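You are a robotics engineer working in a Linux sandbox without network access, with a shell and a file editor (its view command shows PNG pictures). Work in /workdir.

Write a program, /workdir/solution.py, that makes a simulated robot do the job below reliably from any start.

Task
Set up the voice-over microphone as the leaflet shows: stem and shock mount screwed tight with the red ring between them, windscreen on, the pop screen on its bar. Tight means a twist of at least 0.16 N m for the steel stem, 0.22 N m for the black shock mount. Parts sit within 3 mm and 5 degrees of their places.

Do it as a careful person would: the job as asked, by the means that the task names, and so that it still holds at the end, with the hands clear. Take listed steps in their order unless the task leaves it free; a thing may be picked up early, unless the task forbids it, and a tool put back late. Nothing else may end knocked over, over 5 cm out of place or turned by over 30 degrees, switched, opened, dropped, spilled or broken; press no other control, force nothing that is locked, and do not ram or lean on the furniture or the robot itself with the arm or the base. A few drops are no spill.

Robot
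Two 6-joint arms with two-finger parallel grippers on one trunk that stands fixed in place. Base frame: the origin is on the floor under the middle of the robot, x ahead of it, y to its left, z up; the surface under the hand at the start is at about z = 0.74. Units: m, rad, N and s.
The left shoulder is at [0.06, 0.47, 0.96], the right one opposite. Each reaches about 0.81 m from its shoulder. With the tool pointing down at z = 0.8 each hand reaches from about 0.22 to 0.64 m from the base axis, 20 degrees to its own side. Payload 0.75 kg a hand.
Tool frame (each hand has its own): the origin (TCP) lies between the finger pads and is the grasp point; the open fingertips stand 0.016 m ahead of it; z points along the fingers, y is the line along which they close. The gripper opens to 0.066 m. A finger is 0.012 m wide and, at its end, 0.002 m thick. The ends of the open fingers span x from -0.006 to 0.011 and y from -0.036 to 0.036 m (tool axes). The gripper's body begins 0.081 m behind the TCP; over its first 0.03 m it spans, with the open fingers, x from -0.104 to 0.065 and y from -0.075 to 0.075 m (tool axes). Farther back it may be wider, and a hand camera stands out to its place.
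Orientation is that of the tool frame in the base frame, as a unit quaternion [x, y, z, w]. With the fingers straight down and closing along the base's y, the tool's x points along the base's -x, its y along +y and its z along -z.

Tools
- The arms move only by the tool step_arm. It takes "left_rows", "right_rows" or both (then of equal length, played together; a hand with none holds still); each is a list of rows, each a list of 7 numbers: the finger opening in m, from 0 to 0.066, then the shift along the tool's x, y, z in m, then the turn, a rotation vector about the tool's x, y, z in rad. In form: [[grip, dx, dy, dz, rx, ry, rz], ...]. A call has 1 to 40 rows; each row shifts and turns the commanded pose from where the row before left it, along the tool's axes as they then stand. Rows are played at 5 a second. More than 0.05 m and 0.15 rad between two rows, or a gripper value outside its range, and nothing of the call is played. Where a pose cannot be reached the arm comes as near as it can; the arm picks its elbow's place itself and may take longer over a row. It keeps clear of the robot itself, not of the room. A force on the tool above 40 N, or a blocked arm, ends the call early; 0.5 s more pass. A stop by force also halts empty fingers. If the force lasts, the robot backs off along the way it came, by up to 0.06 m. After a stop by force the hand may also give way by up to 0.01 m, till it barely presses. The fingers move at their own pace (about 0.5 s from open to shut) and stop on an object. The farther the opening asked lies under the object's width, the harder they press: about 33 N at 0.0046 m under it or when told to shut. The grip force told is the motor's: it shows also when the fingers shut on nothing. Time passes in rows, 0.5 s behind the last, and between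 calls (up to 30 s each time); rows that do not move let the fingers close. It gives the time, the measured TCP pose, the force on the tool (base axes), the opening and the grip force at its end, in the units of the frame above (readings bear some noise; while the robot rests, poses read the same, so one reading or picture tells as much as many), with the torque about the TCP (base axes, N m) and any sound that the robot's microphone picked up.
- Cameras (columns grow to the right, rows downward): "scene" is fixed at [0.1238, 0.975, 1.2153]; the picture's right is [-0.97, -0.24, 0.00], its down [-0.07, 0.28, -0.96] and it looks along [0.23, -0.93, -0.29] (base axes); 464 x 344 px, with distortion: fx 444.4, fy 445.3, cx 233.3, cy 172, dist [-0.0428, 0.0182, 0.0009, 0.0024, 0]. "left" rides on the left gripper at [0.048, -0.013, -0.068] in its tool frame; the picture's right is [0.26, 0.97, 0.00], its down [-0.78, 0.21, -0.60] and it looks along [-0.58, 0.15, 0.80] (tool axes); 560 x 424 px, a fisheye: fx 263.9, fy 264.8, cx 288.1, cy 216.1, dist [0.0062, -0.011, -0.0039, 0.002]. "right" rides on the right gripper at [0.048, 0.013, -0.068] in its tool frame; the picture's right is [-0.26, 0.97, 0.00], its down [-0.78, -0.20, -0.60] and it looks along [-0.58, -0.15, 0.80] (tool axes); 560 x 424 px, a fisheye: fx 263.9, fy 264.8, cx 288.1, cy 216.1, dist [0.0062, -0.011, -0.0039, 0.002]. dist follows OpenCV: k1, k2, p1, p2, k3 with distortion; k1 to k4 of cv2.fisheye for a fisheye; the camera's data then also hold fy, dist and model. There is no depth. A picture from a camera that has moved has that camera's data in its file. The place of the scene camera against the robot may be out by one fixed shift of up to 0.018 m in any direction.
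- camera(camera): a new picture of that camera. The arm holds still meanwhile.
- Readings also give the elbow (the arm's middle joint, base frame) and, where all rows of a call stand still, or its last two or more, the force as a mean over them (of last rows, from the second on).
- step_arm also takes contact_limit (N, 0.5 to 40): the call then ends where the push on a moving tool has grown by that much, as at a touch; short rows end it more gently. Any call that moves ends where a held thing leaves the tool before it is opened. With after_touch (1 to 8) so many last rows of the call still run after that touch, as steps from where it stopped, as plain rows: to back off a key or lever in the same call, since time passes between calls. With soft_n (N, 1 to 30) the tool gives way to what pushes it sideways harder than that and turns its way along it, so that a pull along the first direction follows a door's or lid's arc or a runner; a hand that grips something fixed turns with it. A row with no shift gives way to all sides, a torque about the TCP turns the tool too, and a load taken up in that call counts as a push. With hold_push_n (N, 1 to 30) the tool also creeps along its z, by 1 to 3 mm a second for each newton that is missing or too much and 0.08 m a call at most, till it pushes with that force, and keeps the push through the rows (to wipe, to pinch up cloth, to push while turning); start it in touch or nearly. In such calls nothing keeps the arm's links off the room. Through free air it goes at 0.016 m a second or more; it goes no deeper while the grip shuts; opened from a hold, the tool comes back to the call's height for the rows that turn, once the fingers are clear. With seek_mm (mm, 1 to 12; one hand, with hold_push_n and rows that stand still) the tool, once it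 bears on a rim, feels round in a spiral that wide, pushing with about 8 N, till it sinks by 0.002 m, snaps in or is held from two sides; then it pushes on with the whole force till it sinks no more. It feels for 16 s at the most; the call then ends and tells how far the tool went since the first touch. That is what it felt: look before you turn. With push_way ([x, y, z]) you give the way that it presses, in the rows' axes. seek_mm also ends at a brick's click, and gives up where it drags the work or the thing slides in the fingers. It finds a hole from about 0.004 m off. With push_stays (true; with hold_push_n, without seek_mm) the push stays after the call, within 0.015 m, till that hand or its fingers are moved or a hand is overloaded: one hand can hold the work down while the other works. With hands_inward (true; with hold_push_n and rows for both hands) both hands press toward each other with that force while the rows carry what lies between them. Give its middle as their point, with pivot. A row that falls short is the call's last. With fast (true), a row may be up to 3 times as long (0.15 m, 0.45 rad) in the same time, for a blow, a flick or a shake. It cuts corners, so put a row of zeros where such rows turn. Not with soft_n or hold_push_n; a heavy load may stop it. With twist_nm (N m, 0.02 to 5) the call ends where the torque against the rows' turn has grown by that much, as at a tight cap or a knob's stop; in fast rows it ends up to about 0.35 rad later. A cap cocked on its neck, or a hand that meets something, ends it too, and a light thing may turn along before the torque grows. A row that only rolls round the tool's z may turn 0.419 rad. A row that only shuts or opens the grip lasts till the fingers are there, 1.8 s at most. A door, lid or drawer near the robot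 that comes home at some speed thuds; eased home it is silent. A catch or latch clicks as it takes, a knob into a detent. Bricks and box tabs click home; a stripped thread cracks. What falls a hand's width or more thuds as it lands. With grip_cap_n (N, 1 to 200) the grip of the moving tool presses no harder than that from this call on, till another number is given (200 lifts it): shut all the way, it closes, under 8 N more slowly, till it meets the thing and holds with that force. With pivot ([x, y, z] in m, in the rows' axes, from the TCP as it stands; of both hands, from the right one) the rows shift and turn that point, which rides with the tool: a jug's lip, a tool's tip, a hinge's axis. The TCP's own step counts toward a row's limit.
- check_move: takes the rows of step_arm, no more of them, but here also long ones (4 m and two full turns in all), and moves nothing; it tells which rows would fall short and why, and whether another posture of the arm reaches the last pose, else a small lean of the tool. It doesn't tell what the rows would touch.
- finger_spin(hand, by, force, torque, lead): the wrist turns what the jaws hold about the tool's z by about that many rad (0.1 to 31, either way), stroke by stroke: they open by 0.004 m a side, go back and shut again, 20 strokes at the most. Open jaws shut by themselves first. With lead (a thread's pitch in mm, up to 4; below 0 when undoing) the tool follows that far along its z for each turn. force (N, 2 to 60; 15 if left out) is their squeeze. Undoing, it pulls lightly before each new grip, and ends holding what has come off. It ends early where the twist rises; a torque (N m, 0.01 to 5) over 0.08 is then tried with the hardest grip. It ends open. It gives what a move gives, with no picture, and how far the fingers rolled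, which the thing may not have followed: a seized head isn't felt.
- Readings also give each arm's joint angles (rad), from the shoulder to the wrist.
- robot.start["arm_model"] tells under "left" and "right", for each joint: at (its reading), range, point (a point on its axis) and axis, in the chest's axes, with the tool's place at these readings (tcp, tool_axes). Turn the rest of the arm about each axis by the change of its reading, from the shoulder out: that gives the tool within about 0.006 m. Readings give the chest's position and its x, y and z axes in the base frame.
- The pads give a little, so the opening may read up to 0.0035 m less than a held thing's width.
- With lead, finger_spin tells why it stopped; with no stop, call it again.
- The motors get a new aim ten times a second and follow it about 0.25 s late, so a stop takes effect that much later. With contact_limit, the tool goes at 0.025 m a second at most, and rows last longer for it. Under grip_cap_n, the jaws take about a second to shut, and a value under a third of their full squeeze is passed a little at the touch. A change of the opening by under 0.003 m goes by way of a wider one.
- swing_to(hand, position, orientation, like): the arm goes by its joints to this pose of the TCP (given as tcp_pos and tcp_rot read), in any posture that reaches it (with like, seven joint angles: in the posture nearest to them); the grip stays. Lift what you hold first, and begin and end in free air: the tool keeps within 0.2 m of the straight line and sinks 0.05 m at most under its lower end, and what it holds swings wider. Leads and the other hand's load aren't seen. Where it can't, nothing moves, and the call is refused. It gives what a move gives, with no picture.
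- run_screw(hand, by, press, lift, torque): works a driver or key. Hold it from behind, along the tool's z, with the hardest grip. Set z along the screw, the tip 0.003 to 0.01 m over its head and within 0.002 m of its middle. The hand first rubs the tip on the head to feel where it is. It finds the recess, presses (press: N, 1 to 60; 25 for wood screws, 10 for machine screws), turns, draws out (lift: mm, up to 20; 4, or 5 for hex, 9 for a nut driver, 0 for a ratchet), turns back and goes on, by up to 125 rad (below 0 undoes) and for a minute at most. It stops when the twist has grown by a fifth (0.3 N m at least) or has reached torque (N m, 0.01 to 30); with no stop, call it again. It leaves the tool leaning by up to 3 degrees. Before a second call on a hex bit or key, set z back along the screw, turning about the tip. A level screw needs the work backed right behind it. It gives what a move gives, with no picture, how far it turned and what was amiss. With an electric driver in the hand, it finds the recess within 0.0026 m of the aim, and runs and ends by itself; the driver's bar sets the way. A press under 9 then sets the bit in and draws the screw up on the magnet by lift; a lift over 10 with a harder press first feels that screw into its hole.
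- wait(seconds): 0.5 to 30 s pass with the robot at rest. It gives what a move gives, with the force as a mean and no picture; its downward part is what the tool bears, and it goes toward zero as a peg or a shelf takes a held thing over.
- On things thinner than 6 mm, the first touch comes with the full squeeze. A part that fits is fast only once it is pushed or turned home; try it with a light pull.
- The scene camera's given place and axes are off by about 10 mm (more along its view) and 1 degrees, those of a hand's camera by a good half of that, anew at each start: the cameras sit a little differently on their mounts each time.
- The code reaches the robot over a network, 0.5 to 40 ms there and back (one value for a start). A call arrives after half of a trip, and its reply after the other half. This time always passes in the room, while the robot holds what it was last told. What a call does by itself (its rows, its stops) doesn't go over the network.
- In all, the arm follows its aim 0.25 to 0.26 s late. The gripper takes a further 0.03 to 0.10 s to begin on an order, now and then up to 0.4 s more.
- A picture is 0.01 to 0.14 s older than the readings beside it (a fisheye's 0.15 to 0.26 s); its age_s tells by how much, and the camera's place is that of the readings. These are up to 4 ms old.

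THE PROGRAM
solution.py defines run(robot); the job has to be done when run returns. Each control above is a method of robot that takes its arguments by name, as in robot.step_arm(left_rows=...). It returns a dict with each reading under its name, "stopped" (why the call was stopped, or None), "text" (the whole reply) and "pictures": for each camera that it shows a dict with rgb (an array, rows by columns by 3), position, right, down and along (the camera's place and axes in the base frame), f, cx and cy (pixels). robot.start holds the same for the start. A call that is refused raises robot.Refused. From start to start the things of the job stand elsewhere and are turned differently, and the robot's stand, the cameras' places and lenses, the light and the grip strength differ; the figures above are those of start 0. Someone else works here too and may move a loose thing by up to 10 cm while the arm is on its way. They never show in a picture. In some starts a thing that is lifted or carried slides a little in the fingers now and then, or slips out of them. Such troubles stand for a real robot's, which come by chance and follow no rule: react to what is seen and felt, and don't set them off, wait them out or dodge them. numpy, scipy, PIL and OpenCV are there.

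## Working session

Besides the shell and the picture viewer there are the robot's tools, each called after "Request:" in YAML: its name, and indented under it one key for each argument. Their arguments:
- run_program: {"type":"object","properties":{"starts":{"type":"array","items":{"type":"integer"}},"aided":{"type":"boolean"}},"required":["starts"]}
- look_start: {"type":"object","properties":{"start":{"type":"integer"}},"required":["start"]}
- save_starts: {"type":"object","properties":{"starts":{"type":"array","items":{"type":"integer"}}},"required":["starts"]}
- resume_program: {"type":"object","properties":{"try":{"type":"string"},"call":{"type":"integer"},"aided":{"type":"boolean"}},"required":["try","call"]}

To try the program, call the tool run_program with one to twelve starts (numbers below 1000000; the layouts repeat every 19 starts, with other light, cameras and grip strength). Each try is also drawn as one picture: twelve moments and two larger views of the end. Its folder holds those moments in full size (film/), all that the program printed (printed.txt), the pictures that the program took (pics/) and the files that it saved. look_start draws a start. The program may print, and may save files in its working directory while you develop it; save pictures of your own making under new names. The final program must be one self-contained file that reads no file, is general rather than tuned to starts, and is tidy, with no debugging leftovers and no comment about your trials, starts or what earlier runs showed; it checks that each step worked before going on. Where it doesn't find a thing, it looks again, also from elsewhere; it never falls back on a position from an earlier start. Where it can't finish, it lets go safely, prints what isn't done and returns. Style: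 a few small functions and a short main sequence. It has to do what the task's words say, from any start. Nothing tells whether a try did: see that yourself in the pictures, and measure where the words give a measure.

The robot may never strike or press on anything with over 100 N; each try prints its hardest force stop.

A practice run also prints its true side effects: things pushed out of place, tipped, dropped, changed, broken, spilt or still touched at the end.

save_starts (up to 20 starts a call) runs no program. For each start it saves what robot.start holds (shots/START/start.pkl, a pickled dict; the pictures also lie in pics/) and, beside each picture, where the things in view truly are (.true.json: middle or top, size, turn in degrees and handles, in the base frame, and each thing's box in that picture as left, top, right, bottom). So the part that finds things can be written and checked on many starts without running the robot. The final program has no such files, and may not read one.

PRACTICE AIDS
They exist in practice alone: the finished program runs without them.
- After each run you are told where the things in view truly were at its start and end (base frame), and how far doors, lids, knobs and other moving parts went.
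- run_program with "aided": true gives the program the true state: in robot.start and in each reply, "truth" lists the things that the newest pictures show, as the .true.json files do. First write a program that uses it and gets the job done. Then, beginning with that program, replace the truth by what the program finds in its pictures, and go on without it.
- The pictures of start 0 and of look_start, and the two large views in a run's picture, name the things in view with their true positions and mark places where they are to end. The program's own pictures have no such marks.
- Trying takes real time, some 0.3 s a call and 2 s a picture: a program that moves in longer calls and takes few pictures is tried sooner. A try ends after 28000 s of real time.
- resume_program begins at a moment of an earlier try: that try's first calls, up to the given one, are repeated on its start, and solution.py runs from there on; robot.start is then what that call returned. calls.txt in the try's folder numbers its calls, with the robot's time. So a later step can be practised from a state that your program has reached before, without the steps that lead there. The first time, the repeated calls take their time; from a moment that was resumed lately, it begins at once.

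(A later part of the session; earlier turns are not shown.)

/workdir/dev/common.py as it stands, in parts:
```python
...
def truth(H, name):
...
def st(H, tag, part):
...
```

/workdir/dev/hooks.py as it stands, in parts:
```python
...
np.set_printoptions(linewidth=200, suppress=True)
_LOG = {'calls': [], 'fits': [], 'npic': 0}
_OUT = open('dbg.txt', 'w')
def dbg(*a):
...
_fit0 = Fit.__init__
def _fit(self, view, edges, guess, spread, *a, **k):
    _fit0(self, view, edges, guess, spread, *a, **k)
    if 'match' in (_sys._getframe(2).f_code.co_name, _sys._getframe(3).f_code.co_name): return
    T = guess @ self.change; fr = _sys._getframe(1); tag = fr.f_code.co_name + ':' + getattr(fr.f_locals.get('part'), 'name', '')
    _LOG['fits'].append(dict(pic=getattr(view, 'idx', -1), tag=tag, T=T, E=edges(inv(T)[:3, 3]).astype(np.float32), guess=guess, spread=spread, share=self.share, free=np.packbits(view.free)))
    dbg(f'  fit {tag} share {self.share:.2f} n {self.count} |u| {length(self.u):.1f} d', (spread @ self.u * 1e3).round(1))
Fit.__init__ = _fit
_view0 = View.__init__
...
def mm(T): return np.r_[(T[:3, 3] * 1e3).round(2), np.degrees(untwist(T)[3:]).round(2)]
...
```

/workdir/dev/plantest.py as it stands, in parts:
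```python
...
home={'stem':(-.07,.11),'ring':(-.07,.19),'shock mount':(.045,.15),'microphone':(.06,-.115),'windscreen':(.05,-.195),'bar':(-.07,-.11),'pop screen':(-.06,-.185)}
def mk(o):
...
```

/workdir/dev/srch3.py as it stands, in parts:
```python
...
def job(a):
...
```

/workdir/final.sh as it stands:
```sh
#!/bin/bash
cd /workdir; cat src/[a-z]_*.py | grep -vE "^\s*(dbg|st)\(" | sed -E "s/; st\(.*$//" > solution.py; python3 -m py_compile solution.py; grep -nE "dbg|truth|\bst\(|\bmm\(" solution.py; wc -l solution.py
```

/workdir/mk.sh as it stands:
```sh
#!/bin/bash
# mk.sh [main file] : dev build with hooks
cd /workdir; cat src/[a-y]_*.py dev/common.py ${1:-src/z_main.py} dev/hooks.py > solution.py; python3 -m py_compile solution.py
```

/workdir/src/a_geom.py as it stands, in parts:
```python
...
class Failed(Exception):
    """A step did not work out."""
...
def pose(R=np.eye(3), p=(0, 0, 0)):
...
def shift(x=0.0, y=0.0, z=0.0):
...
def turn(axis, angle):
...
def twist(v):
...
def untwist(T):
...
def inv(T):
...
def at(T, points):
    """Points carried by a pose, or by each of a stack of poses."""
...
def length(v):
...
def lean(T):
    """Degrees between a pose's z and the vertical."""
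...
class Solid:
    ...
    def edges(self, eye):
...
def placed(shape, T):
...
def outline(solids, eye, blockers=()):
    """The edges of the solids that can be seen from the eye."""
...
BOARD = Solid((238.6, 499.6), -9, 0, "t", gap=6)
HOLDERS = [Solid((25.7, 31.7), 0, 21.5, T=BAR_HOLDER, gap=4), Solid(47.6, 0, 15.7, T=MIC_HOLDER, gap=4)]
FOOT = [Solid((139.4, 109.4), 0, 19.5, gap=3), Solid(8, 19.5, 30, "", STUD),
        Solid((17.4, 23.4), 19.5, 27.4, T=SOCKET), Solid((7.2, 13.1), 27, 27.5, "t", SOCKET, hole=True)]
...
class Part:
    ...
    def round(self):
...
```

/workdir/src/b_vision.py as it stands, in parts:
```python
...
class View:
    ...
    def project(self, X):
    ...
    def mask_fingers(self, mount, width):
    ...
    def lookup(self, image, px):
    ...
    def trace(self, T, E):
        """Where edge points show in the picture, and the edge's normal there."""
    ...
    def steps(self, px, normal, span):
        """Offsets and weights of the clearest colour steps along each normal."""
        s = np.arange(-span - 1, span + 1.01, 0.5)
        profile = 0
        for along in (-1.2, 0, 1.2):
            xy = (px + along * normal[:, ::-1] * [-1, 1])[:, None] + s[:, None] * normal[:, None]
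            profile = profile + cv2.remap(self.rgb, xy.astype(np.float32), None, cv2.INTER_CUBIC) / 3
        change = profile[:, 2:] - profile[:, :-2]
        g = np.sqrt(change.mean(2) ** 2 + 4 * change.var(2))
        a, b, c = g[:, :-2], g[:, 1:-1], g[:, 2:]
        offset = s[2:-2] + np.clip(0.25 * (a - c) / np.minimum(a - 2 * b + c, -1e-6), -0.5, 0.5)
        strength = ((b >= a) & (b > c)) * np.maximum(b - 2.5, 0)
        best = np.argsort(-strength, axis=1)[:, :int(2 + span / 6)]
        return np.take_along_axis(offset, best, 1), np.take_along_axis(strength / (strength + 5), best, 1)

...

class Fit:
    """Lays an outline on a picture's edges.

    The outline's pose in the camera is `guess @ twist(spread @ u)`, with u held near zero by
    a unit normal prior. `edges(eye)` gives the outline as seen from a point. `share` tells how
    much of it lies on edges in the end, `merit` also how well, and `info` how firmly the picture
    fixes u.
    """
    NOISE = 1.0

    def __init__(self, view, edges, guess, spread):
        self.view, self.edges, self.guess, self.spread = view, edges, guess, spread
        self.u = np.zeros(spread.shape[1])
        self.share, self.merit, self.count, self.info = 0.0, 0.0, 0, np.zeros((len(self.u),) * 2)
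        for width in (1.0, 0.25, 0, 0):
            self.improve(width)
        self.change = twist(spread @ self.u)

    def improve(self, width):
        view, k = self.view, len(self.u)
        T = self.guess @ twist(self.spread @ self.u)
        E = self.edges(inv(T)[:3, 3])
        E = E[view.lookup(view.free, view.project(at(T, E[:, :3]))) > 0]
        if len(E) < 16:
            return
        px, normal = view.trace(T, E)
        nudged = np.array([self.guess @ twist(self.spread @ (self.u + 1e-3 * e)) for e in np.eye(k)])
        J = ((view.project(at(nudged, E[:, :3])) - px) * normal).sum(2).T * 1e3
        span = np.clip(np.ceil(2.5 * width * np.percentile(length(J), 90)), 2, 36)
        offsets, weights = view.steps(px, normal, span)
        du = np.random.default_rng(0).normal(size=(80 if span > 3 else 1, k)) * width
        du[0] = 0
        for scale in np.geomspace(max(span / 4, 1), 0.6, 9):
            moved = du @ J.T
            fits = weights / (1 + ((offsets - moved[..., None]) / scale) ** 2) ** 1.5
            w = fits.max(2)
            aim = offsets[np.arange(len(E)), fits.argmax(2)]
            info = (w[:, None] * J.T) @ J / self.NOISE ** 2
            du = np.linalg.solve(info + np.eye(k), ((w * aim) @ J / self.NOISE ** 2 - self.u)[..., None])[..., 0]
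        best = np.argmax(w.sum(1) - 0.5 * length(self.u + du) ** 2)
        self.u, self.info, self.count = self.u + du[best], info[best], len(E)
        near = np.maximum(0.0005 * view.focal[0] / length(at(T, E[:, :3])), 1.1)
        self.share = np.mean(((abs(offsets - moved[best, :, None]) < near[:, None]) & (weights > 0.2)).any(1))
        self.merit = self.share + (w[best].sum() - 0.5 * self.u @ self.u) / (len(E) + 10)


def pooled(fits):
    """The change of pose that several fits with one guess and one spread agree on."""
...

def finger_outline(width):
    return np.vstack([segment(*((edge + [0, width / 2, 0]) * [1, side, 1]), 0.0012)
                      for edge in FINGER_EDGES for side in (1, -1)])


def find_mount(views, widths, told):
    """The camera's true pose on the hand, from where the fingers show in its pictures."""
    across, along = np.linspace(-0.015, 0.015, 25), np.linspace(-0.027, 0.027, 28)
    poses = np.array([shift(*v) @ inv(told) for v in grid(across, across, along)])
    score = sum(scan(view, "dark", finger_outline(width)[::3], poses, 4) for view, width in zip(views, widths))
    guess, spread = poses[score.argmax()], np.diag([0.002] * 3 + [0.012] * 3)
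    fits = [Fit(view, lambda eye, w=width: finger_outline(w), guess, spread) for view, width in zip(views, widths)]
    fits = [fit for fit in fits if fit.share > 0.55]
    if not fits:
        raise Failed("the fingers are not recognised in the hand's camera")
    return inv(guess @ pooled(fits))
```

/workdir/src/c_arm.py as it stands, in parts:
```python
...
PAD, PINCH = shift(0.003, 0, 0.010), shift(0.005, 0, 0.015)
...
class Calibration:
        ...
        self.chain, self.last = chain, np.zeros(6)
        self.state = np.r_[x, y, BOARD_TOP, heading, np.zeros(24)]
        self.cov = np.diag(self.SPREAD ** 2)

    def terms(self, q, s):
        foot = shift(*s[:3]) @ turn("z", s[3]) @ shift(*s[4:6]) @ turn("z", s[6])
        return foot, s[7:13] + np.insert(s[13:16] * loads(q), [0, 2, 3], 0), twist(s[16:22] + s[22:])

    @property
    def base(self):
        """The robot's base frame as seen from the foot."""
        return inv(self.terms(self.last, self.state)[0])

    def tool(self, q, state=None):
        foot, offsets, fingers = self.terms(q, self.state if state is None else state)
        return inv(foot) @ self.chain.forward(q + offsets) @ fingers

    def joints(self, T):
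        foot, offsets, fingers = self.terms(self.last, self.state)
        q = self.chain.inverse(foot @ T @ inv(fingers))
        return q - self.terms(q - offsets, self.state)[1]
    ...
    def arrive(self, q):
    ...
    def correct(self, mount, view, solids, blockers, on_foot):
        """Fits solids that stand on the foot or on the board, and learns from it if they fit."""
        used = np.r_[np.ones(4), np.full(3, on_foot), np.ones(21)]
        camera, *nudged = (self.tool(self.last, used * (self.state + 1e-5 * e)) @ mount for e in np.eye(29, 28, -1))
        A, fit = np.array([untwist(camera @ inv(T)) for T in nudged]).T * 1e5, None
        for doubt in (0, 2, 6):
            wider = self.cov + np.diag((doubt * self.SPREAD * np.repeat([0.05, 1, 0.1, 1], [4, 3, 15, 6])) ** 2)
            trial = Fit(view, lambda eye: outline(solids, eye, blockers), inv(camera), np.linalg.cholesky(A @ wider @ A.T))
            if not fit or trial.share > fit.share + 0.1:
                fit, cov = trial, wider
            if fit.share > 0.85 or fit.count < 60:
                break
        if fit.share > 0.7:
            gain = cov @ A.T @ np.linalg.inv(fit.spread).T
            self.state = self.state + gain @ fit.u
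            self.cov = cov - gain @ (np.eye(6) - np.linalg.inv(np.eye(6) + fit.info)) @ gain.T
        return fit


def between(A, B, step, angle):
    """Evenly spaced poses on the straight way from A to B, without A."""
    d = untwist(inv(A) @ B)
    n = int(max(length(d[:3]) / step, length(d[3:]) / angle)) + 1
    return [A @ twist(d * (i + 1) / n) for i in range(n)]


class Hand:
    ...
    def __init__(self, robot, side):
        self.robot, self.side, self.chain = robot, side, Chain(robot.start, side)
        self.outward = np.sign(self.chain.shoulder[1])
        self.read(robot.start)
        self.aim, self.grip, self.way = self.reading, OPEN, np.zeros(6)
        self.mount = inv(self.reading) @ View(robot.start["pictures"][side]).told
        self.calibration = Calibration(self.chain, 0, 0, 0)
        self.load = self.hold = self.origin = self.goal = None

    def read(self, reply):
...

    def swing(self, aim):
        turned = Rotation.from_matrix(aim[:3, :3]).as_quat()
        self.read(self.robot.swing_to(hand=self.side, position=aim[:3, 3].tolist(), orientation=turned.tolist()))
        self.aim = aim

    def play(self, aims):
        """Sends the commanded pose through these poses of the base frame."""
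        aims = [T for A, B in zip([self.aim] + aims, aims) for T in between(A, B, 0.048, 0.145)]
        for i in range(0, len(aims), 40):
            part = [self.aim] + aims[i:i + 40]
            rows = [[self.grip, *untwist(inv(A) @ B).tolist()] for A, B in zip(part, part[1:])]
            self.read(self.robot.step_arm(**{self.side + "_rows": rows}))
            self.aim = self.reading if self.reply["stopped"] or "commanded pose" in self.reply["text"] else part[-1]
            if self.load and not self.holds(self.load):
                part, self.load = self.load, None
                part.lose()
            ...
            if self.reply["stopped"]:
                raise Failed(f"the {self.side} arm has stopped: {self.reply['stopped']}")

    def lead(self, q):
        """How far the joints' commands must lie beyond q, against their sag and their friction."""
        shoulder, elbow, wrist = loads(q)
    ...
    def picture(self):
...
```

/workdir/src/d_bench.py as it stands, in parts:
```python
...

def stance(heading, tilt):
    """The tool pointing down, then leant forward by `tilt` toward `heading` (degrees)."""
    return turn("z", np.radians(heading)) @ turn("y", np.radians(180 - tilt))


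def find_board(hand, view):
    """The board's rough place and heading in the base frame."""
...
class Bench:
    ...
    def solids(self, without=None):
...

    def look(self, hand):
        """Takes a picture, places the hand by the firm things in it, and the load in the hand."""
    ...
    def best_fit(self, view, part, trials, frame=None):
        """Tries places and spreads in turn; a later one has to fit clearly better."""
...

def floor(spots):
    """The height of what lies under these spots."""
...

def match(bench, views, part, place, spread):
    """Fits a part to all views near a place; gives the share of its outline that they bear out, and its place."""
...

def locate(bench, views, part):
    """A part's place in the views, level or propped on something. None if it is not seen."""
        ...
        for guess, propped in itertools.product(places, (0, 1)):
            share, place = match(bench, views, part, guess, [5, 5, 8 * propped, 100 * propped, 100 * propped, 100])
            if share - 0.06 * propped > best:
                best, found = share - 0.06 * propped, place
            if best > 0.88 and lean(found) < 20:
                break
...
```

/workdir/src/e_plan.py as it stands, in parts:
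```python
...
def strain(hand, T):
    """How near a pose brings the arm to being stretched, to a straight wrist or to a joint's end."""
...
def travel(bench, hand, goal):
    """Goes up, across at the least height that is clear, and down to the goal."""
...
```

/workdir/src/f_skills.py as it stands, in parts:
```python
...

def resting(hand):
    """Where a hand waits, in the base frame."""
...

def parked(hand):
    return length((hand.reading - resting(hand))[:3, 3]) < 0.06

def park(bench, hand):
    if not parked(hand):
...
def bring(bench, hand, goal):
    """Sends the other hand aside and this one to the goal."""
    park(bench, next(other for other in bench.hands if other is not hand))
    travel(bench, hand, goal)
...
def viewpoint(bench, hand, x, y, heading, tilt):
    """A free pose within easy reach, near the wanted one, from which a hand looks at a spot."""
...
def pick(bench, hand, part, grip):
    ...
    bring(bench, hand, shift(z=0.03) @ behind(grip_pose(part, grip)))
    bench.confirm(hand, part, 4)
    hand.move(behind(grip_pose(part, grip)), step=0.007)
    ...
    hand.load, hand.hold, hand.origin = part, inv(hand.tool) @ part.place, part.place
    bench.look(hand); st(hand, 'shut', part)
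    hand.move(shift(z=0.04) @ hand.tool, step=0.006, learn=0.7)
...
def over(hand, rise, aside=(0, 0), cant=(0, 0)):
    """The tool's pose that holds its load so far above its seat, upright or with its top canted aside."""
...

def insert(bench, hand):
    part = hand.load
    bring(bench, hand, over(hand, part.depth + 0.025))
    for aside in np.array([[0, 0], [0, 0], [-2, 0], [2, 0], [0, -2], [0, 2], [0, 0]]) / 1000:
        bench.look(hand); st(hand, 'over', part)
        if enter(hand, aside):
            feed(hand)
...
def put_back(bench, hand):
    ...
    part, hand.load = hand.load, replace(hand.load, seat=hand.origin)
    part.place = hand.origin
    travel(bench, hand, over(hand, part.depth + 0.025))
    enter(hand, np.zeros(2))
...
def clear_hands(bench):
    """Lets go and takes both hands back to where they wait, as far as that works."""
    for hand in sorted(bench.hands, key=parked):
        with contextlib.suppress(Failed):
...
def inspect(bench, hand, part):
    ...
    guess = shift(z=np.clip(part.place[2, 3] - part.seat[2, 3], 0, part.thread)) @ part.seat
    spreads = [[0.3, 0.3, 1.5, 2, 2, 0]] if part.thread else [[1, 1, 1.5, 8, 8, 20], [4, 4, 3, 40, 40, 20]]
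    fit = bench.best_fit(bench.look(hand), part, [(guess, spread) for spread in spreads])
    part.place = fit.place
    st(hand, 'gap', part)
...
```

```bash
cd /workdir; cp -r src keep/src24
python3 - <<'E'
import re
p='src/b_vision.py'; s=open(p).read()
a=s.index('class Fit:'); b=s.index('def finger_outline')
s=s[:a]+'''class Fit:
    """Lays an outline on the edges in one or more pictures.

    Each sight is a view, a function that gives the outline as seen from a point, and a guess.
    The outline's pose in that camera is `guess @ twist(spread @ u)`, with u held near zero by
    a unit normal prior. `share` tells how much of the outline lies on edges in the end, `merit`
    also how well, and `info` how firmly the pictures fix u.
    """

    def __init__(self, sights, spread):
        self.spread, self.u = spread, np.zeros(spread.shape[1])
        self.share, self.merit, self.count, self.info = 0.0, 0.0, 0, np.zeros((len(self.u),) * 2)
        for width in (1.0, 0.25, 0, 0):
            found = list(filter(None, (self.measure(*sight, width) for sight in sights)))
            if found:
                self.improve(*map(np.concatenate, zip(*found)), width)
        self.change = twist(spread @ self.u)

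    def measure(self, view, edges, guess, width):
        """For each point of the outline: how it moves with u, the steps near it, how far those were sought, and what is near."""
        T, *nudged = (guess @ twist(self.spread @ (self.u + 1e-3 * e)) for e in np.eye(len(self.u) + 1, len(self.u), -1))
        E = edges(inv(T)[:3, 3])
        E = E[view.lookup(view.free, view.project(at(T, E[:, :3]))) > 0]
        if len(E) < 16:
            return None
        px, normal = view.trace(T, E)
        J = ((view.project(at(np.array(nudged), E[:, :3])) - px) * normal).sum(2).T * 1e3
        span = np.clip(np.ceil(2.5 * width * np.percentile(length(J), 90)), 2, 36)
        near = np.maximum(0.0005 * view.focal[0] / length(at(T, E[:, :3])), 1.1)
        return J, *view.steps(px, normal, span), np.full((len(E), 1), span), near[:, None]

    def improve(self, J, offsets, weights, span, near, width):
        du = np.random.default_rng(0).normal(size=(80 if span.max() > 3 else 1, len(self.u))) * width
        du[0] = 0
        for scale in np.geomspace(np.maximum(span / 4, 1), 0.6, 9):
            moved = du @ J.T
            fits = weights / (1 + ((offsets - moved[..., None]) / scale) ** 2) ** 1.5
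            w, aim = fits.max(2), offsets[np.arange(len(J)), fits.argmax(2)]
            info = (w[:, None] * J.T) @ J
            du = np.linalg.solve(info + np.eye(len(self.u)), ((w * aim) @ J - self.u)[..., None])[..., 0]
        scores = w.sum(1) - 0.5 * length(self.u + du) ** 2
        best = scores.argmax()
        self.u, self.info, self.count, self.score = self.u + du[best], info[best], len(J), scores[best]
        self.share = np.mean(((abs(offsets - moved[best, :, None]) < near) & (weights > 0.2)).any(1))
        self.merit = self.share + scores[best] / (len(J) + 10)


'''+s[b:]
s=s.replace('''        best = np.argsort(-strength, axis=1)[:, :int(2 + span / 6)]
        return np.take_along_axis(offset, best, 1), np.take_along_axis(strength / (strength + 5), best, 1)''','''        best = np.argsort(-strength, axis=1)[:, np.arange(8) % int(2 + span / 6)]
        return np.take_along_axis(offset, best, 1), np.take_along_axis(strength / (strength + 5), best, 1)''')
s=s.replace('''    fits = [Fit(view, lambda eye, w=width: finger_outline(w), guess, spread) for view, width in zip(views, widths)]
    fits = [fit for fit in fits if fit.share > 0.55]
    if not fits:
        raise Failed("the fingers are not recognised in the hand's camera")
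    return inv(guess @ pooled(fits))''','''    fit = Fit([(view, lambda eye, w=width: finger_outline(w), guess) for view, width in zip(views, widths)], spread)
    if fit.share < 0.55:
        raise Failed("the fingers are not recognised in the hand's camera")
    return inv(guess @ fit.change)''')
s=s.replace("self.share, self.merit, self.count, self.info = 0.0, 0.0, 0,","self.score = 0\n        self.share, self.merit, self.count, self.info = 0.0, 0.0, 0,")
open(p,'w').write(s)

p='src/c_arm.py'; s=open(p).read()
s=s.replace('''        A, fit = np.array([untwist(camera @ inv(T)) for T in nudged]).T * 1e5, None
''','''        A = np.array([untwist(camera @ inv(T)) for T in nudged]).T * 1e5
        sight, fit = (view, lambda eye: outline(solids, eye, blockers), inv(camera)), None
''')
s=s.replace("Fit(view, lambda eye: outline(solids, eye, blockers), inv(camera), np.linalg","Fit([sight], np.linalg")
s=s.replace('''        self.load = self.hold = self.origin = self.goal = None
''','''        self.rest = shift(0.36, 0.45 * self.outward, 1.08) @ stance(-15 * self.outward, 0)
        self.load = self.hold = self.origin = self.goal = None
''')
s=s.replace('''    def swing(self, aim):''','''    @property
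    def parked(self):
        return length((self.reading - self.rest)[:3, 3]) < 0.06

    def swing(self, aim):''')
s=s.replace('''def between(A, B''','''def stance(heading, tilt):
    """The tool pointing down, then leant forward by `tilt` toward `heading` (degrees)."""
    return turn("z", np.radians(heading)) @ turn("y", np.radians(180 - tilt))


def between(A, B''')
open(p,'w').write(s)
E
grep -n "fit find_mount\|<listcomp>" runs/022_start*/dbg.txt | awk '{print $7}' | sort | head -12; cat dev/srch3.py; cat dev/hold2.py
```

```text
0.86
0.88
0.90
0.90
0.91
0.92
0.93
0.94
0.94
0.94
0.95
0.96
from lib import *
import lib,re
log=[]; lib.dbg=lambda *a: log.append(a); lib.mm=lambda T: T
r=type('R',(),{})(); r.start=pickle.load(open('../shots/1/start.pkl','rb'))
def job(a):
    run,which=a.split(':'); P=pics(run); L=pickle.load(open(rundir(run)+'/log.pkl','rb'))
    found=[re.match(r"\[\d+ p(\d+) .*found ([a-z ]+) .*(\[\(.*)",l) for l in open(rundir(run)+'/dbg.txt') if '] found' in l]
    k=sorted({int(m[1]) for m in found})[int(which)]; tr={m[2]:eval(m[3])[0] for m in found if int(m[1])==k}; views=[]
    for i in range(k-5,k+1):
        v=View(P[i][2]); F=[f for f in L['fits'] if f['pic']==i and f['tag'].startswith('correct') and f['share']>.55]
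        v.free=np.unpackbits(F[-1]['free']).reshape(v.free.shape); v.camera=inv(F[-1]['T']); views.append(v)
    B=Bench(r); out=[]
    for part in B.parts:
        if part.name not in tr: part.place=part.seat
    for part in B.parts[::-1]:
        if part.name not in tr: continue
        log.clear(); t0=time.time(); part.place=T=locate(B,views,part); t=tr[part.name]; c=np.r_[t[0],np.mean(t[3])]
        err=lambda T:length((T@part.middle)[:3,3]*1e3-c)
        good=[(i,l[2]) for i,l in enumerate(log) if err(l[3])<6 and abs(lean(l[3])-t[2])<8]
        res='NONE' if T is None else f"e{err(T):.0f} t{lean(T):.0f}/{t[2]}"+(f" yaw{np.degrees(np.arctan2(T[1,2],T[0,2])):.0f}" if t[2]>20 else '')
        if T is None or err(T)>3 or t[2]>1 or len(log)>36: out.append(f"{part.name[:4]} {res} good{max([g[1] for g in good],default=0)}#{good[0][0] if good else '-'} top{sorted([float(l[2]) for l in log])[::-1][:5]} {time.time()-t0:.0f}s")
    return a+' '+'\n      '.join(out)
from multiprocessing import Pool
with Pool(2) as p:
    for o in p.imap(job,sys.argv[1:]): print(o)
from lib import *
import lib
lib.dbg=lambda *a: None; lib.mm=lambda T:T
r=type('R',(),{})(); r.start=pickle.load(open('../shots/1/start.pkl','rb'))
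def job(run):
    P=pics(run); out=[]
    for c in pickle.load(open(f'cases_{run}.pkl','rb')):
        B=Bench(r); v=View(P[c['pic']][2]); v.mask_fingers(c['mount'],c['width']); v.camera=c['tool']@c['mount']
        for p,pl in zip(B.parts,c['places']): p.place=pl
        part=[p for p in B.parts if p.name==c['name']][0]
        tz=np.mean(c['truth'][0][3])/1e3; now=c['tool']@c['new']; err=(now@part.middle)[2,3]-tz
        base=c['tool']@c['hold']
        if abs(err)>.005: base=shift(z=-err)@now
        for fake in (0,0.011,0.02):
            g=shift(z=fake)@base
            trials=[(0,s) for s in ([0.3, 0.3, 0.3, 4, 7, 4], [3, 0.4, 3, 12, 70, 12], [8, 0.5, 8, 30, 250, 30])]+[(z,[3,.5,3,15,70,15]) for z in (-7,-14,-21,-28,7)]
            F=[B.fit(v,part,shift(z=z/1e3)@g,np.array(s)/1e3,c['tool']@PINCH) for z,s in trials]
            out.append((run,c['pic'],c['name'],fake,[(f.share,f.score,f.count,((f.place@part.middle)[2,3]-tz)*1e3,length((f.place-(base if abs(err)>.005 else now))[:3,3])*1e3) for f in F]))
    return out
from multiprocessing import Pool
with Pool(2) as p: R=sum(p.map(job,'22_214 22_233 22_208 22_224 22_236 22_206'.split(),1),[])
pickle.dump(R,open('hold2.pkl','wb'))
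```

```bash
cd /workdir; python3 - <<'E'
p='src/d_bench.py'; s=open(p).read()
a=s.index('def stance'); b=s.index('def find_board'); s=s[:a]+s[b:]
a=s.index('    def look(self, hand):'); b=s.index('def floor(spots)')
s=s[:a]+'''    def partner(self, hand):
        return next(other for other in self.hands if other is not hand)

    def look(self, hand):
        """Takes a picture and places the hand by the firm things in it."""
        view, other = hand.picture(), self.partner(hand)
        view.mask_fingers(hand.mount, hand.width)
        if not other.parked:
            view.mask_fingers(inv(other.tool) @ hand.tool @ hand.mount, other.width)
        firm = FOOT + [s for part in self.parts if part.seated and part.thread for s in part.solids]
        rest = [s for part in self.parts if not (part.seated and part.thread) for s in part.solids]
        correct = functools.partial(hand.calibration.correct, hand.mount, view)
        hand.calibration.arrive(hand.q)
        foot = correct(firm, HOLDERS + rest, on_foot=True)
        board = correct([BOARD] + HOLDERS, firm + rest, on_foot=False)
        if foot.share <= 0.7 < board.share:
            foot = correct(firm, HOLDERS + rest, on_foot=True)
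        if foot.count > 100 and foot.share < 0.35:
            raise Failed("the foot is not seen where it should be")
        view.camera, view.sure = hand.tool @ hand.mount, max(foot.share, board.share) > 0.7
        return view

    def views(self):
        return [self.look(hand) for hand in self.hands if not hand.parked]

    def follow(self, hand):
        """Places a load anew in the fingers, in which it may have crept, swung or slid."""
        part, slid = hand.load, [3, 0.4, 3, 12, 70, 12]
        part.place = hand.tool @ hand.hold
        views = self.views()
        place, pinch = hand.tool @ hand.hold, hand.tool @ PINCH
        case(self, hand, views)
        best = self.fit(views, part, place, [0.3, 0.3, 0.3, 4, 7, 4], pinch)
        trials = [(0, slid), (0, [8, 0.5, 8, 30, 250, 30])]
        if len(views) > 1:
            trials += [(drop, slid) for drop in (0.007, 0.014, 0.021, 0.028)]
        for drop, spread in trials:
            fit = self.fit(views, part, shift(z=-drop) @ place, spread, pinch)
            if fit.share > 0.6 and fit.score > best.score + 5 and fit.merit > best.merit + 0.02:
                best = fit
        hand.hold, part.place = inv(hand.tool) @ best.place, best.place

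    def confirm(self, part, doubt):
        """Makes sure that a loose part is still within some mm of where it was seen, and places it more exactly."""
        fit = self.fit(self.views(), part, part.place, [doubt, doubt, 0.2, 0, 0, 5 * doubt])
        if fit.share < 0.55:
            raise Failed(f"the {part.name} is no longer where it was")
        part.place = fit.place

    def fit(self, views, part, place, spread, frame=None):
        """Fits a part near a place, from which it may be off by `spread` (mm, mrad) about its middle or a frame."""
        frame = pose(p=(place @ part.middle)[:3, 3]) if frame is None else frame
        shape, others = placed(part.shape, inv(frame) @ place), placed(self.solids(part), inv(frame))
        sights = [(view, lambda eye: outline(shape, eye, others), inv(view.camera) @ frame) for view in views]
        fit = Fit(sights, np.diag(spread)[:, np.array(spread) > 0] / 1000)
        fit.place = frame @ fit.change @ inv(frame) @ place
        return fit


'''+s[b:]
a=s.index('def match('); b=s.index('def locate(')
s=s[:a]+s[b:]
s=s.replace('''            share, place = match(bench, views, part, guess, [5, 5, 8 * propped, 100 * propped, 100 * propped, 100])
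            if share - 0.06 * propped > best:
                best, found = share - 0.06 * propped, place
''','''            fit = bench.fit(views, part, guess, [5, 5, 8 * propped, 100 * propped, 100 * propped, 100])
            share = fit.share * fit.count / (fit.count + 15) - 0.06 * propped
            dbg('match', part.name, round(share, 2), mm(fit.place), fit.count)
            if share > best:
                best, found = share, fit.place
''')
open(p,'w').write(s)

p='src/f_skills.py'; s=open(p).read()
a=s.index('def resting'); b=s.index('def park(')
s=s[:a]+s[b:]
s=s.replace('parked(hand)','hand.parked').replace('resting(hand)','hand.rest').replace('key=parked','key=lambda hand: hand.parked')
s=s.replace('park(bench, next(other for other in bench.hands if other is not hand))','park(bench, bench.partner(hand))')
s=s.replace('bench.confirm(hand, part,','bench.confirm(part,')
s=s.replace("bench.look(hand); st(","bench.follow(hand); st(")
s=s.replace('''def insert(bench, hand):
    part = hand.load
    bring(bench, hand, over(hand, part.depth + 0.025))
''','''def insert(bench, hand):
    """Sets the load into its seat, while the other hand's camera watches from the side."""
    part, watcher = hand.load, bench.partner(hand)
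    bring(bench, hand, over(hand, part.depth + 0.025))
    travel(bench, watcher, viewpoint(bench, watcher, part.seat[0, 3], 0.03 * watcher.outward, -80 * watcher.outward, 40))
''')
s=s.replace('''    part.place = hand.origin
    travel(bench''','''    part.place = hand.origin
    bring(bench''')
s=s.replace('''    spreads = [[0.3, 0.3, 1.5, 2, 2, 0]] if part.thread else [[1, 1, 1.5, 8, 8, 20], [4, 4, 3, 40, 40, 20]]
    fit = bench.best_fit(bench.look(hand), part, [(guess, spread) for spread in spreads])
''','''    fit = bench.fit(bench.views(), part, guess, [0.3, 0.3, 1.5, 2, 2, 0] if part.thread else [2, 2, 2, 20, 20, 20])
''')
open(p,'w').write(s)
p='src/z_main.py'; s=open(p).read()
s=s.replace('resting(hand)','hand.rest')
open(p,'w').write(s)

p='dev/hooks.py'; s=open(p).read()
a=s.index('def _fit('); b=s.index('Fit.__init__ = _fit')
s=s[:a]+'''def _fit(self, sights, spread):
    _fit0(self, sights, spread)
    if _sys._getframe(2).f_code.co_name == 'locate': return
    fr = _sys._getframe(1); tag = fr.f_code.co_name + ':' + getattr(fr.f_locals.get('part'), 'name', '')
    for view, edges, guess in sights:
        T = guess @ self.change
        _LOG['fits'].append(dict(pic=getattr(view, 'idx', -1), tag=tag, T=T, E=edges(inv(T)[:3, 3]).astype(np.float32), guess=guess, spread=spread, share=self.share, free=np.packbits(view.free)))
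    dbg(f'  fit {tag} share {self.share:.2f} n {self.count} s {self.score:.0f} m {self.merit:.2f} |u| {length(self.u):.1f} d', (spread @ self.u * 1e3).round(1))
'''+s[b:]
s=s.replace("_LOG = {'calls': [], 'fits': [],","_LOG = {'calls': [], 'fits': [], 'cases': [],")
s+='''def case(bench, hand, views):
    _LOG['cases'].append(dict(views=[(v.idx, v.camera, np.packbits(v.free)) for v in views], tool=hand.tool, hold=hand.hold, name=hand.load.name, side=hand.side,
                              places=[p.place for p in bench.parts], truth=truth(None, hand.load.name), foot=truth(None, 'foot')))
'''
open(p,'w').write(s)
E
sed -i 's/(dbg|st)\\(/(dbg|st|case)\\(/' final.sh; cat final.sh; cat dev/plantest.py
```

```text
#!/bin/bash
cd /workdir; cat src/[a-z]_*.py | grep -vE "^\s*(dbg|st|case)\(" | sed -E "s/; st\(.*$//" > solution.py; python3 -m py_compile solution.py; grep -nE "dbg|truth|\bst\(|\bmm\(" solution.py; wc -l solution.py
from lib import *
import lib
log=[]; lib.dbg=lambda *a: log.append(a); lib.mm=lambda T: (T[:3,3]*1e3).round()
r=type('R',(),{})(); r.start=pickle.load(open('../shots/1/start.pkl','rb'))
home={'stem':(-.07,.11),'ring':(-.07,.19),'shock mount':(.045,.15),'microphone':(.06,-.115),'windscreen':(.05,-.195),'bar':(-.07,-.11),'pop screen':(-.06,-.185)}
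def mk(o):
    B=Bench(r)
    for H in B.hands: H.calibration=Calibration(H.chain,o[0],o[1],0)
    for p in B.parts: p.place=shift(*home[p.name])
    return B
def normal(o):
    B=mk(o); out=[]; t0=time.time()
    for p in B.parts:
        try: plan_grasp(B,p); l=log[-1]; out.append(f"{l[1][:4]} {l[3][0]}{l[4][:2]}{l[2]}".replace(', ',','))
        except Failed as e: out.append(str(e))
        p.place=p.seat
    return f"{o} "+' | '.join(out)+f' {time.time()-t0:.0f}s'
def fallen(o):
    out=[]
    for name,spot,al in (('shock mount',(.04,.128),60),):
        B=mk(o); i=list(home).index(name); part=B.parts[i]; s=''
        for p in B.parts[:i]: p.place=p.seat
        for T in list(rests(part,[(0,al)],30))[:-1]:
            part.place=shift(*spot)@T
            try: plan_grasp(B,part); s+=f"{log[-1][2]:3.0f}{log[-1][3][0]}{log[-1][4][0]:<2}"
            except Failed: s+='  -   '
        out.append(s)
    return f"{o[0]:.3f} {o[1]:+.2f} "+' | '.join(out)
from multiprocessing import Pool
if __name__=='__main__':
  with Pool(2) as p:
    for o in p.imap(eval(sys.argv[1]),[(x,y) for x in (.365,.465,.515) for y in (-.13,-.08,.02)]): print(o)
```

```bash
cd /workdir; python3 - <<'E'
p='src/c_arm.py'; s=open(p).read()
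s=s.replace('''                raise Failed(f"the {self.side} arm has stopped: {self.reply['stopped']}")
''','''                raise Failed(f"the {self.side} arm has stopped: {self.reply['stopped']}")
        if self.load:
            self.load.place = self.tool @ self.hold
''')
open(p,'w').write(s)
p='src/d_bench.py'; s=open(p).read()
s=s.replace('''        part, slid = hand.load, [3, 0.4, 3, 12, 70, 12]
        part.place = hand.tool @ hand.hold
        views = self.views()
''','''        views, part, slid = self.views(), hand.load, [3, 0.4, 3, 12, 70, 12]
''')
open(p,'w').write(s)
p='dev/srch3.py'; s=open(p).read()
s=s.replace("        if part.name not in tr: part.place=part.seat\n","        if part.name not in tr: part.place=part.seat\n        elif which!='0': part.last_seen=shift(*home[part.name],0.05)\n")
s=s.replace("def job(a):","home={'stem':(-.07,.11),'ring':(-.07,.19),'shock mount':(.045,.15),'microphone':(.06,-.115),'windscreen':(.05,-.195),'bar':(-.07,-.11),'pop screen':(-.06,-.185)}\ndef job(a):")
open(p,'w').write(s)
E
cat >> dev/plantest.py <<'E'
E
cat > dev/watch.py <<'E'
from plantest import *
for o in [(x,y) for x in (.365,.515) for y in (-.13,.02)]:
    B=mk(o)
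    for H in B.hands:
        T=viewpoint(B,H,.03,.03*H.outward,-80*H.outward,40); print(o,H.side,(T[:3,3]*1e3).round(),round(180-lean(T)),round(np.degrees(np.arctan2(T[1,2],T[0,2]))),round(strain(H,T),2),H.calibration.joints(T).round(2))
E
cd dev; python3 watch.py; time python3 srch3.py 22_200:0 22_214:0 22_237:0 22_208:0 23_20{1,2,3,4,5,7}:-1 22_233:1 22_200:1
```

```text
(0.365, -0.13) left [ -2. 212. 220.] 40 -80 0.27 [ 0.75  0.17  1.82  0.67  0.67 -1.08]
(0.365, -0.13) right [  -2. -212.  220.] 40 80 0.45 [ 0.01 -0.14  2.21  0.8   1.08 -1.78]
(0.365, 0.02) left [ -2. 212. 220.] 40 -80 0.38 [ 0.38 -0.07  2.13  0.81  0.85 -1.5 ]
(0.365, 0.02) right [  -2. -212.  220.] 40 80 0.35 [ 0.5  -0.02  2.07  0.8   0.78 -1.4 ]
(0.515, -0.13) left [ -2. 212. 220.] 40 -80 0.28 [ 0.55  0.56  1.21  0.63  0.97 -1.11]
(0.515, -0.13) right [  -2. -212.  220.] 40 80 0.42 [ 0.    0.32  1.61  0.75  1.19 -1.68]
(0.515, 0.02) left [ -2. 212. 220.] 40 -80 0.37 [ 0.25  0.36  1.54  0.74  1.04 -1.47]
(0.515, 0.02) right [  -2. -212.  220.] 40 80 0.34 [ 0.34  0.4   1.48  0.72  1.01 -1.38]
22_200:0 
22_214:0 multiprocessing.pool.RemoteTraceback: 
"""
Traceback (most recent call last):
  File "/workdir/dev/srch3.py", line 9, in job
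    k=sorted({int(m[1]) for m in found})[int(which)]; tr={m[2]:eval(m[3])[0] for m in found if int(m[1])==k}; views=[]
      ~~~~~~~~~~~~~~~~~~~~~~~~~~~~~~~~~~^^^^^^^^^^^^
IndexError: list index out of range
"""

The above exception was the direct cause of the following exception:

Traceback (most recent call last):
  File "/workdir/dev/srch3.py", line 27, in <module>
    for o in p.imap(job,sys.argv[1:]): print(o)
             ~~~~~~^^^^^^^^^^^^^^^^^^
IndexError: list index out of range

real	0m14.766s
user	0m27.040s
sys	0m0.553s
```

```bash
cd /workdir/dev; time python3 srch3.py 24_237:0 22_208:0 23_20{1,2,3,4,5,7}:-1 22_233:1 22_200:1
```

```text
24_237:0 
22_208:0 
23_201:-1 bar e130 t90/100 yaw90 good0#- top[0.78, 0.77, 0.74, 0.73, 0.73] 65s
23_202:-1 micr e16 t0/0 good0#- top[0.66, 0.63, 0.59, 0.58, 0.57] 32s
      shoc e0 t60/59 yaw-103 good0.8#34 top[0.8, 0.74, 0.54, 0.54, 0.54] 40s
23_203:-1 bar e1 t90/90 yaw-169 good0.86#36 top[0.86, 0.86, 0.84, 0.83, 0.82] 67s
      stem e1 t90/90 yaw-117 good0.89#76 top[0.89, 0.81, 0.51, 0.5, 0.49] 30s
23_204:-1 wind e2 t90/90 yaw58 good0.93#34 top[0.93, 0.87, 0.75, 0.65, 0.63] 29s
      micr e1 t90/90 yaw109 good0.88#36 top[0.88, 0.81, 0.76, 0.7, 0.51] 33s
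23_205:-1 bar e1 t2/2 good0.81#2 top[0.81, 0.58, 0.35, 0.3] 0s
      wind e1 t90/90 yaw84 good0.95#34 top[0.95, 0.89, 0.87, 0.63, 0.6] 31s
      micr e1 t90/90 yaw87 good0.87#44 top[0.87, 0.79, 0.72, 0.69, 0.67] 32s
23_207:-1 bar e1 t90/90 yaw-90 good0.87#42 top[0.87, 0.86, 0.8, 0.79, 0.77] 67s
      micr e1 t100/100 yaw-63 good0.88#37 top[0.88, 0.75, 0.66, 0.65, 0.64] 32s
22_233:1 shoc e1 t60/61 yaw-112 good0.67#34 top[0.67, 0.65, 0.65, 0.53, 0.45] 42s
22_200:1 shoc e1 t60/59 yaw-92 good0.88#34 top[0.88, 0.88, 0.82, 0.58, 0.53] 41s
real	6m12.581s
user	11m36.178s
sys	0m1.226s
```

```bash
cd /workdir; ./mk.sh
```

```text
(no output)
```

Request:
run_program:
  starts: [200,214,237,208]
  aided: true

```text
start 200: the program ran to its end; ended at 1106 s after 952 calls; force stops 0; side effects: none; picture: runs/025_start200/film.png
truly, at the start (base frame, m): red damper ring middle [0.445, 0.11, 0.755], turned -90.0 degrees; silver microphone middle [0.575, -0.195, 0.814], turned -90.0 degrees; blue windscreen middle [0.565, -0.275, 0.778], turned -90.0 degrees; flat steel bar middle [0.445, -0.19, 0.824], turned -90.0 degrees; round pop screen middle [0.455, -0.265, 0.806], turned -90.0 degrees; steel stem middle [0.445, 0.03, 0.789], turned -90.0 degrees; black shock mount middle [0.56, 0.07, 0.77], turned -90.0 degrees; silver sleeve middle [0.595, 0.55, 0.792], turned -90.0 degrees; microphone foot middle [0.515, -0.08, 0.764], turned -90.0 degrees; drive chassis middle [0.628, 0.74, 0.817], turned -90.0 degrees; silver sleeve middle [0.595, 0.495, 0.792], turned -90.0 degrees; microphone parts board middle [0.515, -0.08, 0.755], turned -90.0 degrees; silver sleeve middle [0.66, 0.55, 0.792], turned -90.0 degrees; silver sleeve middle [0.66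, 0.495, 0.792], turned -90.0 degrees; black thumb nut middle [0.595, 0.435, 0.757], turned -90.0 degrees; drive parts board middle [0.7, 0.74, 0.752], turned -90.0 degrees
truly, at the end (base frame, m): red damper ring middle [0.547, -0.078, 0.835], turned -120.0 degrees; silver microphone middle [0.547, -0.079, 0.926], turned -91.0 degrees; blue windscreen middle [0.547, -0.079, 0.984], turned -130.0 degrees; flat steel bar middle [0.474, -0.078, 0.83], turned -91.0 degrees; round pop screen middle [0.474, -0.078, 0.944], turned -91.0 degrees; steel stem middle [0.547, -0.079, 0.81], turned 89.0 degrees; black shock mount middle [0.547, -0.079, 0.862], turned 28.0 degrees; silver sleeve middle [0.595, 0.495, 0.792], turned -90.0 degrees; silver sleeve middle [0.595, 0.55, 0.792], turned -90.0 degrees; black thumb nut middle [0.595, 0.435, 0.757], turned -90.0 degrees; silver sleeve middle [0.66, 0.495, 0.792], turned -90.0 degrees; silver sleeve middle [0.66, 0.55, 0.792], turned -90.0 degrees; black thumb nut middle [0.655, 0.435, 0.757], turned -90.0 degrees
The stem is fitted.
The ring is fitted.
The shock mount is fitted.
The microphone is fitted.
The windscreen is fitted.
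The bar is fitted.
Trouble: the pop screen is not seen on its seat.
The pop screen is fitted.
The microphone is set up.

start 214: the program ran to its end; ended at 1050 s after 863 calls; force stops 0; side effects: none; picture: runs/025_start214/film.png
truly, at the start (base frame, m): red damper ring middle [0.412, 0.219, 0.755], turned -108.0 degrees; silver microphone middle [0.525, -0.095, 0.814], turned -90.0 degrees; blue windscreen middle [0.534, -0.172, 0.778], turned 38.0 degrees; flat steel bar middle [0.395, -0.09, 0.824], turned -90.0 degrees; round pop screen middle [0.405, -0.165, 0.806], turned -90.0 degrees; steel stem middle [0.395, 0.13, 0.789], turned -90.0 degrees; black shock mount middle [0.51, 0.17, 0.77], turned -90.0 degrees; microphone foot middle [0.465, 0.02, 0.764], turned -90.0 degrees; microphone parts board middle [0.465, 0.02, 0.755], turned -90.0 degrees; microphone leaflet middle [0.751, -0.035, 0.873], turned -90.0 degrees
truly, at the end (base frame, m): red damper ring middle [0.497, 0.022, 0.835], turned -68.0 degrees; silver microphone middle [0.497, 0.022, 0.926], turned -122.0 degrees; blue windscreen middle [0.497, 0.022, 0.984], turned 39.0 degrees; flat steel bar middle [0.424, 0.021, 0.83], turned -90.0 degrees; round pop screen middle [0.424, 0.022, 0.944], turned -90.0 degrees; steel stem middle [0.496, 0.022, 0.81], turned 90.0 degrees; black shock mount middle [0.496, 0.022, 0.862], turned 87.0 degrees; black thumb nut middle [0.545, 0.535, 0.757], turned -90.0 degrees; silver sleeve middle [0.61, 0.595, 0.792], turned -90.0 degrees; black thumb nut middle [0.605, 0.535, 0.757], turned -90.0 degrees; silver sleeve middle [0.61, 0.65, 0.792], turned -90.0 degrees
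The stem is fitted.
The ring is fitted.
The shock mount is fitted.
The microphone is fitted.
The windscreen is fitted.
The bar is fitted.
The pop screen is fitted.
The microphone is set up.

start 237: the program ran to its end; ended at 967 s after 814 calls; force stops 0; side effects: none; picture: runs/025_start237/film.png
truly, at the start (base frame, m): red damper ring middle [0.401, 0.225, 0.755], turned -75.0 degrees; silver microphone middle [0.525, -0.095, 0.814], turned -90.0 degrees; blue windscreen middle [0.515, -0.175, 0.778], turned -90.0 degrees; flat steel bar middle [0.395, -0.09, 0.824], turned -90.0 degrees; round pop screen middle [0.405, -0.165, 0.806], turned -90.0 degrees; steel stem middle [0.407, 0.114, 0.789], turned 29.0 degrees; black shock mount middle [0.51, 0.17, 0.77], turned -90.0 degrees; microphone foot middle [0.465, 0.02, 0.764], turned -90.0 degrees; microphone parts board middle [0.465, 0.02, 0.755], turned -90.0 degrees
truly, at the end (base frame, m): red damper ring middle [0.498, 0.021, 0.835], turned -26.0 degrees; silver microphone middle [0.498, 0.02, 0.926], turned -118.0 degrees; blue windscreen middle [0.498, 0.021, 0.984], turned -115.0 degrees; flat steel bar middle [0.425, 0.02, 0.83], turned -90.0 degrees; round pop screen middle [0.425, 0.02, 0.944], turned -90.0 degrees; steel stem middle [0.498, 0.02, 0.81], turned -150.0 degrees; black shock mount middle [0.498, 0.02, 0.862], turned 71.0 degrees; silver sleeve middle [0.545, 0.595, 0.792], turned -90.0 degrees; black thumb nut middle [0.545, 0.535, 0.757], turned -90.0 degrees; silver sleeve middle [0.545, 0.65, 0.792], turned -90.0 degrees; silver sleeve middle [0.61, 0.595, 0.792], turned -90.0 degrees; black thumb nut middle [0.605, 0.535, 0.757], turned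 -90.0 degrees; silver sleeve middle [0.61, 0.65, 0.792], turned -90.0 degrees
The stem is fitted.
The ring is fitted.
The shock mount is fitted.
The microphone is fitted.
The windscreen is fitted.
The bar is fitted.
The pop screen is fitted.
The microphone is set up.

start 208: the program ran to its end; ended at 1161 s after 980 calls; force stops 0; side effects: none; picture: runs/025_start208/film.png
truly, at the start (base frame, m): red damper ring middle [0.457, 0.129, 0.755], turned -79.0 degrees; silver microphone middle [0.575, -0.145, 0.814], turned -90.0 degrees; blue windscreen middle [0.565, -0.225, 0.778], turned -90.0 degrees; flat steel bar middle [0.445, -0.14, 0.824], turned -90.0 degrees; round pop screen middle [0.455, -0.215, 0.806], turned -90.0 degrees; steel stem middle [0.445, 0.08, 0.789], turned -90.0 degrees; black shock mount middle [0.56, 0.12, 0.77], turned -90.0 degrees; microphone foot middle [0.515, -0.03, 0.764], turned -90.0 degrees; microphone parts board middle [0.515, -0.03, 0.755], turned -90.0 degrees
truly, at the end (base frame, m): red damper ring middle [0.544, -0.031, 0.835], turned -69.0 degrees; silver microphone middle [0.544, -0.031, 0.926], turned -105.0 degrees; blue windscreen middle [0.544, -0.031, 0.984], turned -133.0 degrees; flat steel bar middle [0.472, -0.03, 0.83], turned -91.0 degrees; round pop screen middle [0.472, -0.03, 0.944], turned -91.0 degrees; steel stem middle [0.544, -0.031, 0.81], turned 74.0 degrees; black shock mount middle [0.544, -0.031, 0.862], turned 88.0 degrees; silver sleeve middle [0.595, 0.545, 0.792], turned -90.0 degrees; black thumb nut middle [0.595, 0.485, 0.757], turned -90.0 degrees; silver sleeve middle [0.595, 0.6, 0.792], turned -90.0 degrees; silver sleeve middle [0.66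, 0.545, 0.792], turned -90.0 degrees; black thumb nut middle [0.655, 0.485, 0.757], turned -90.0 degrees; silver sleeve middle [0.66, 0.6, 0.792], turned -90.0 degrees
The stem is fitted.
The ring is fitted.
The shock mount is fitted.
The microphone is fitted.
Trouble: the windscreen is no longer where it was.
The windscreen is fitted.
The bar is fitted.
The pop screen is fitted.
The microphone is set up.
```

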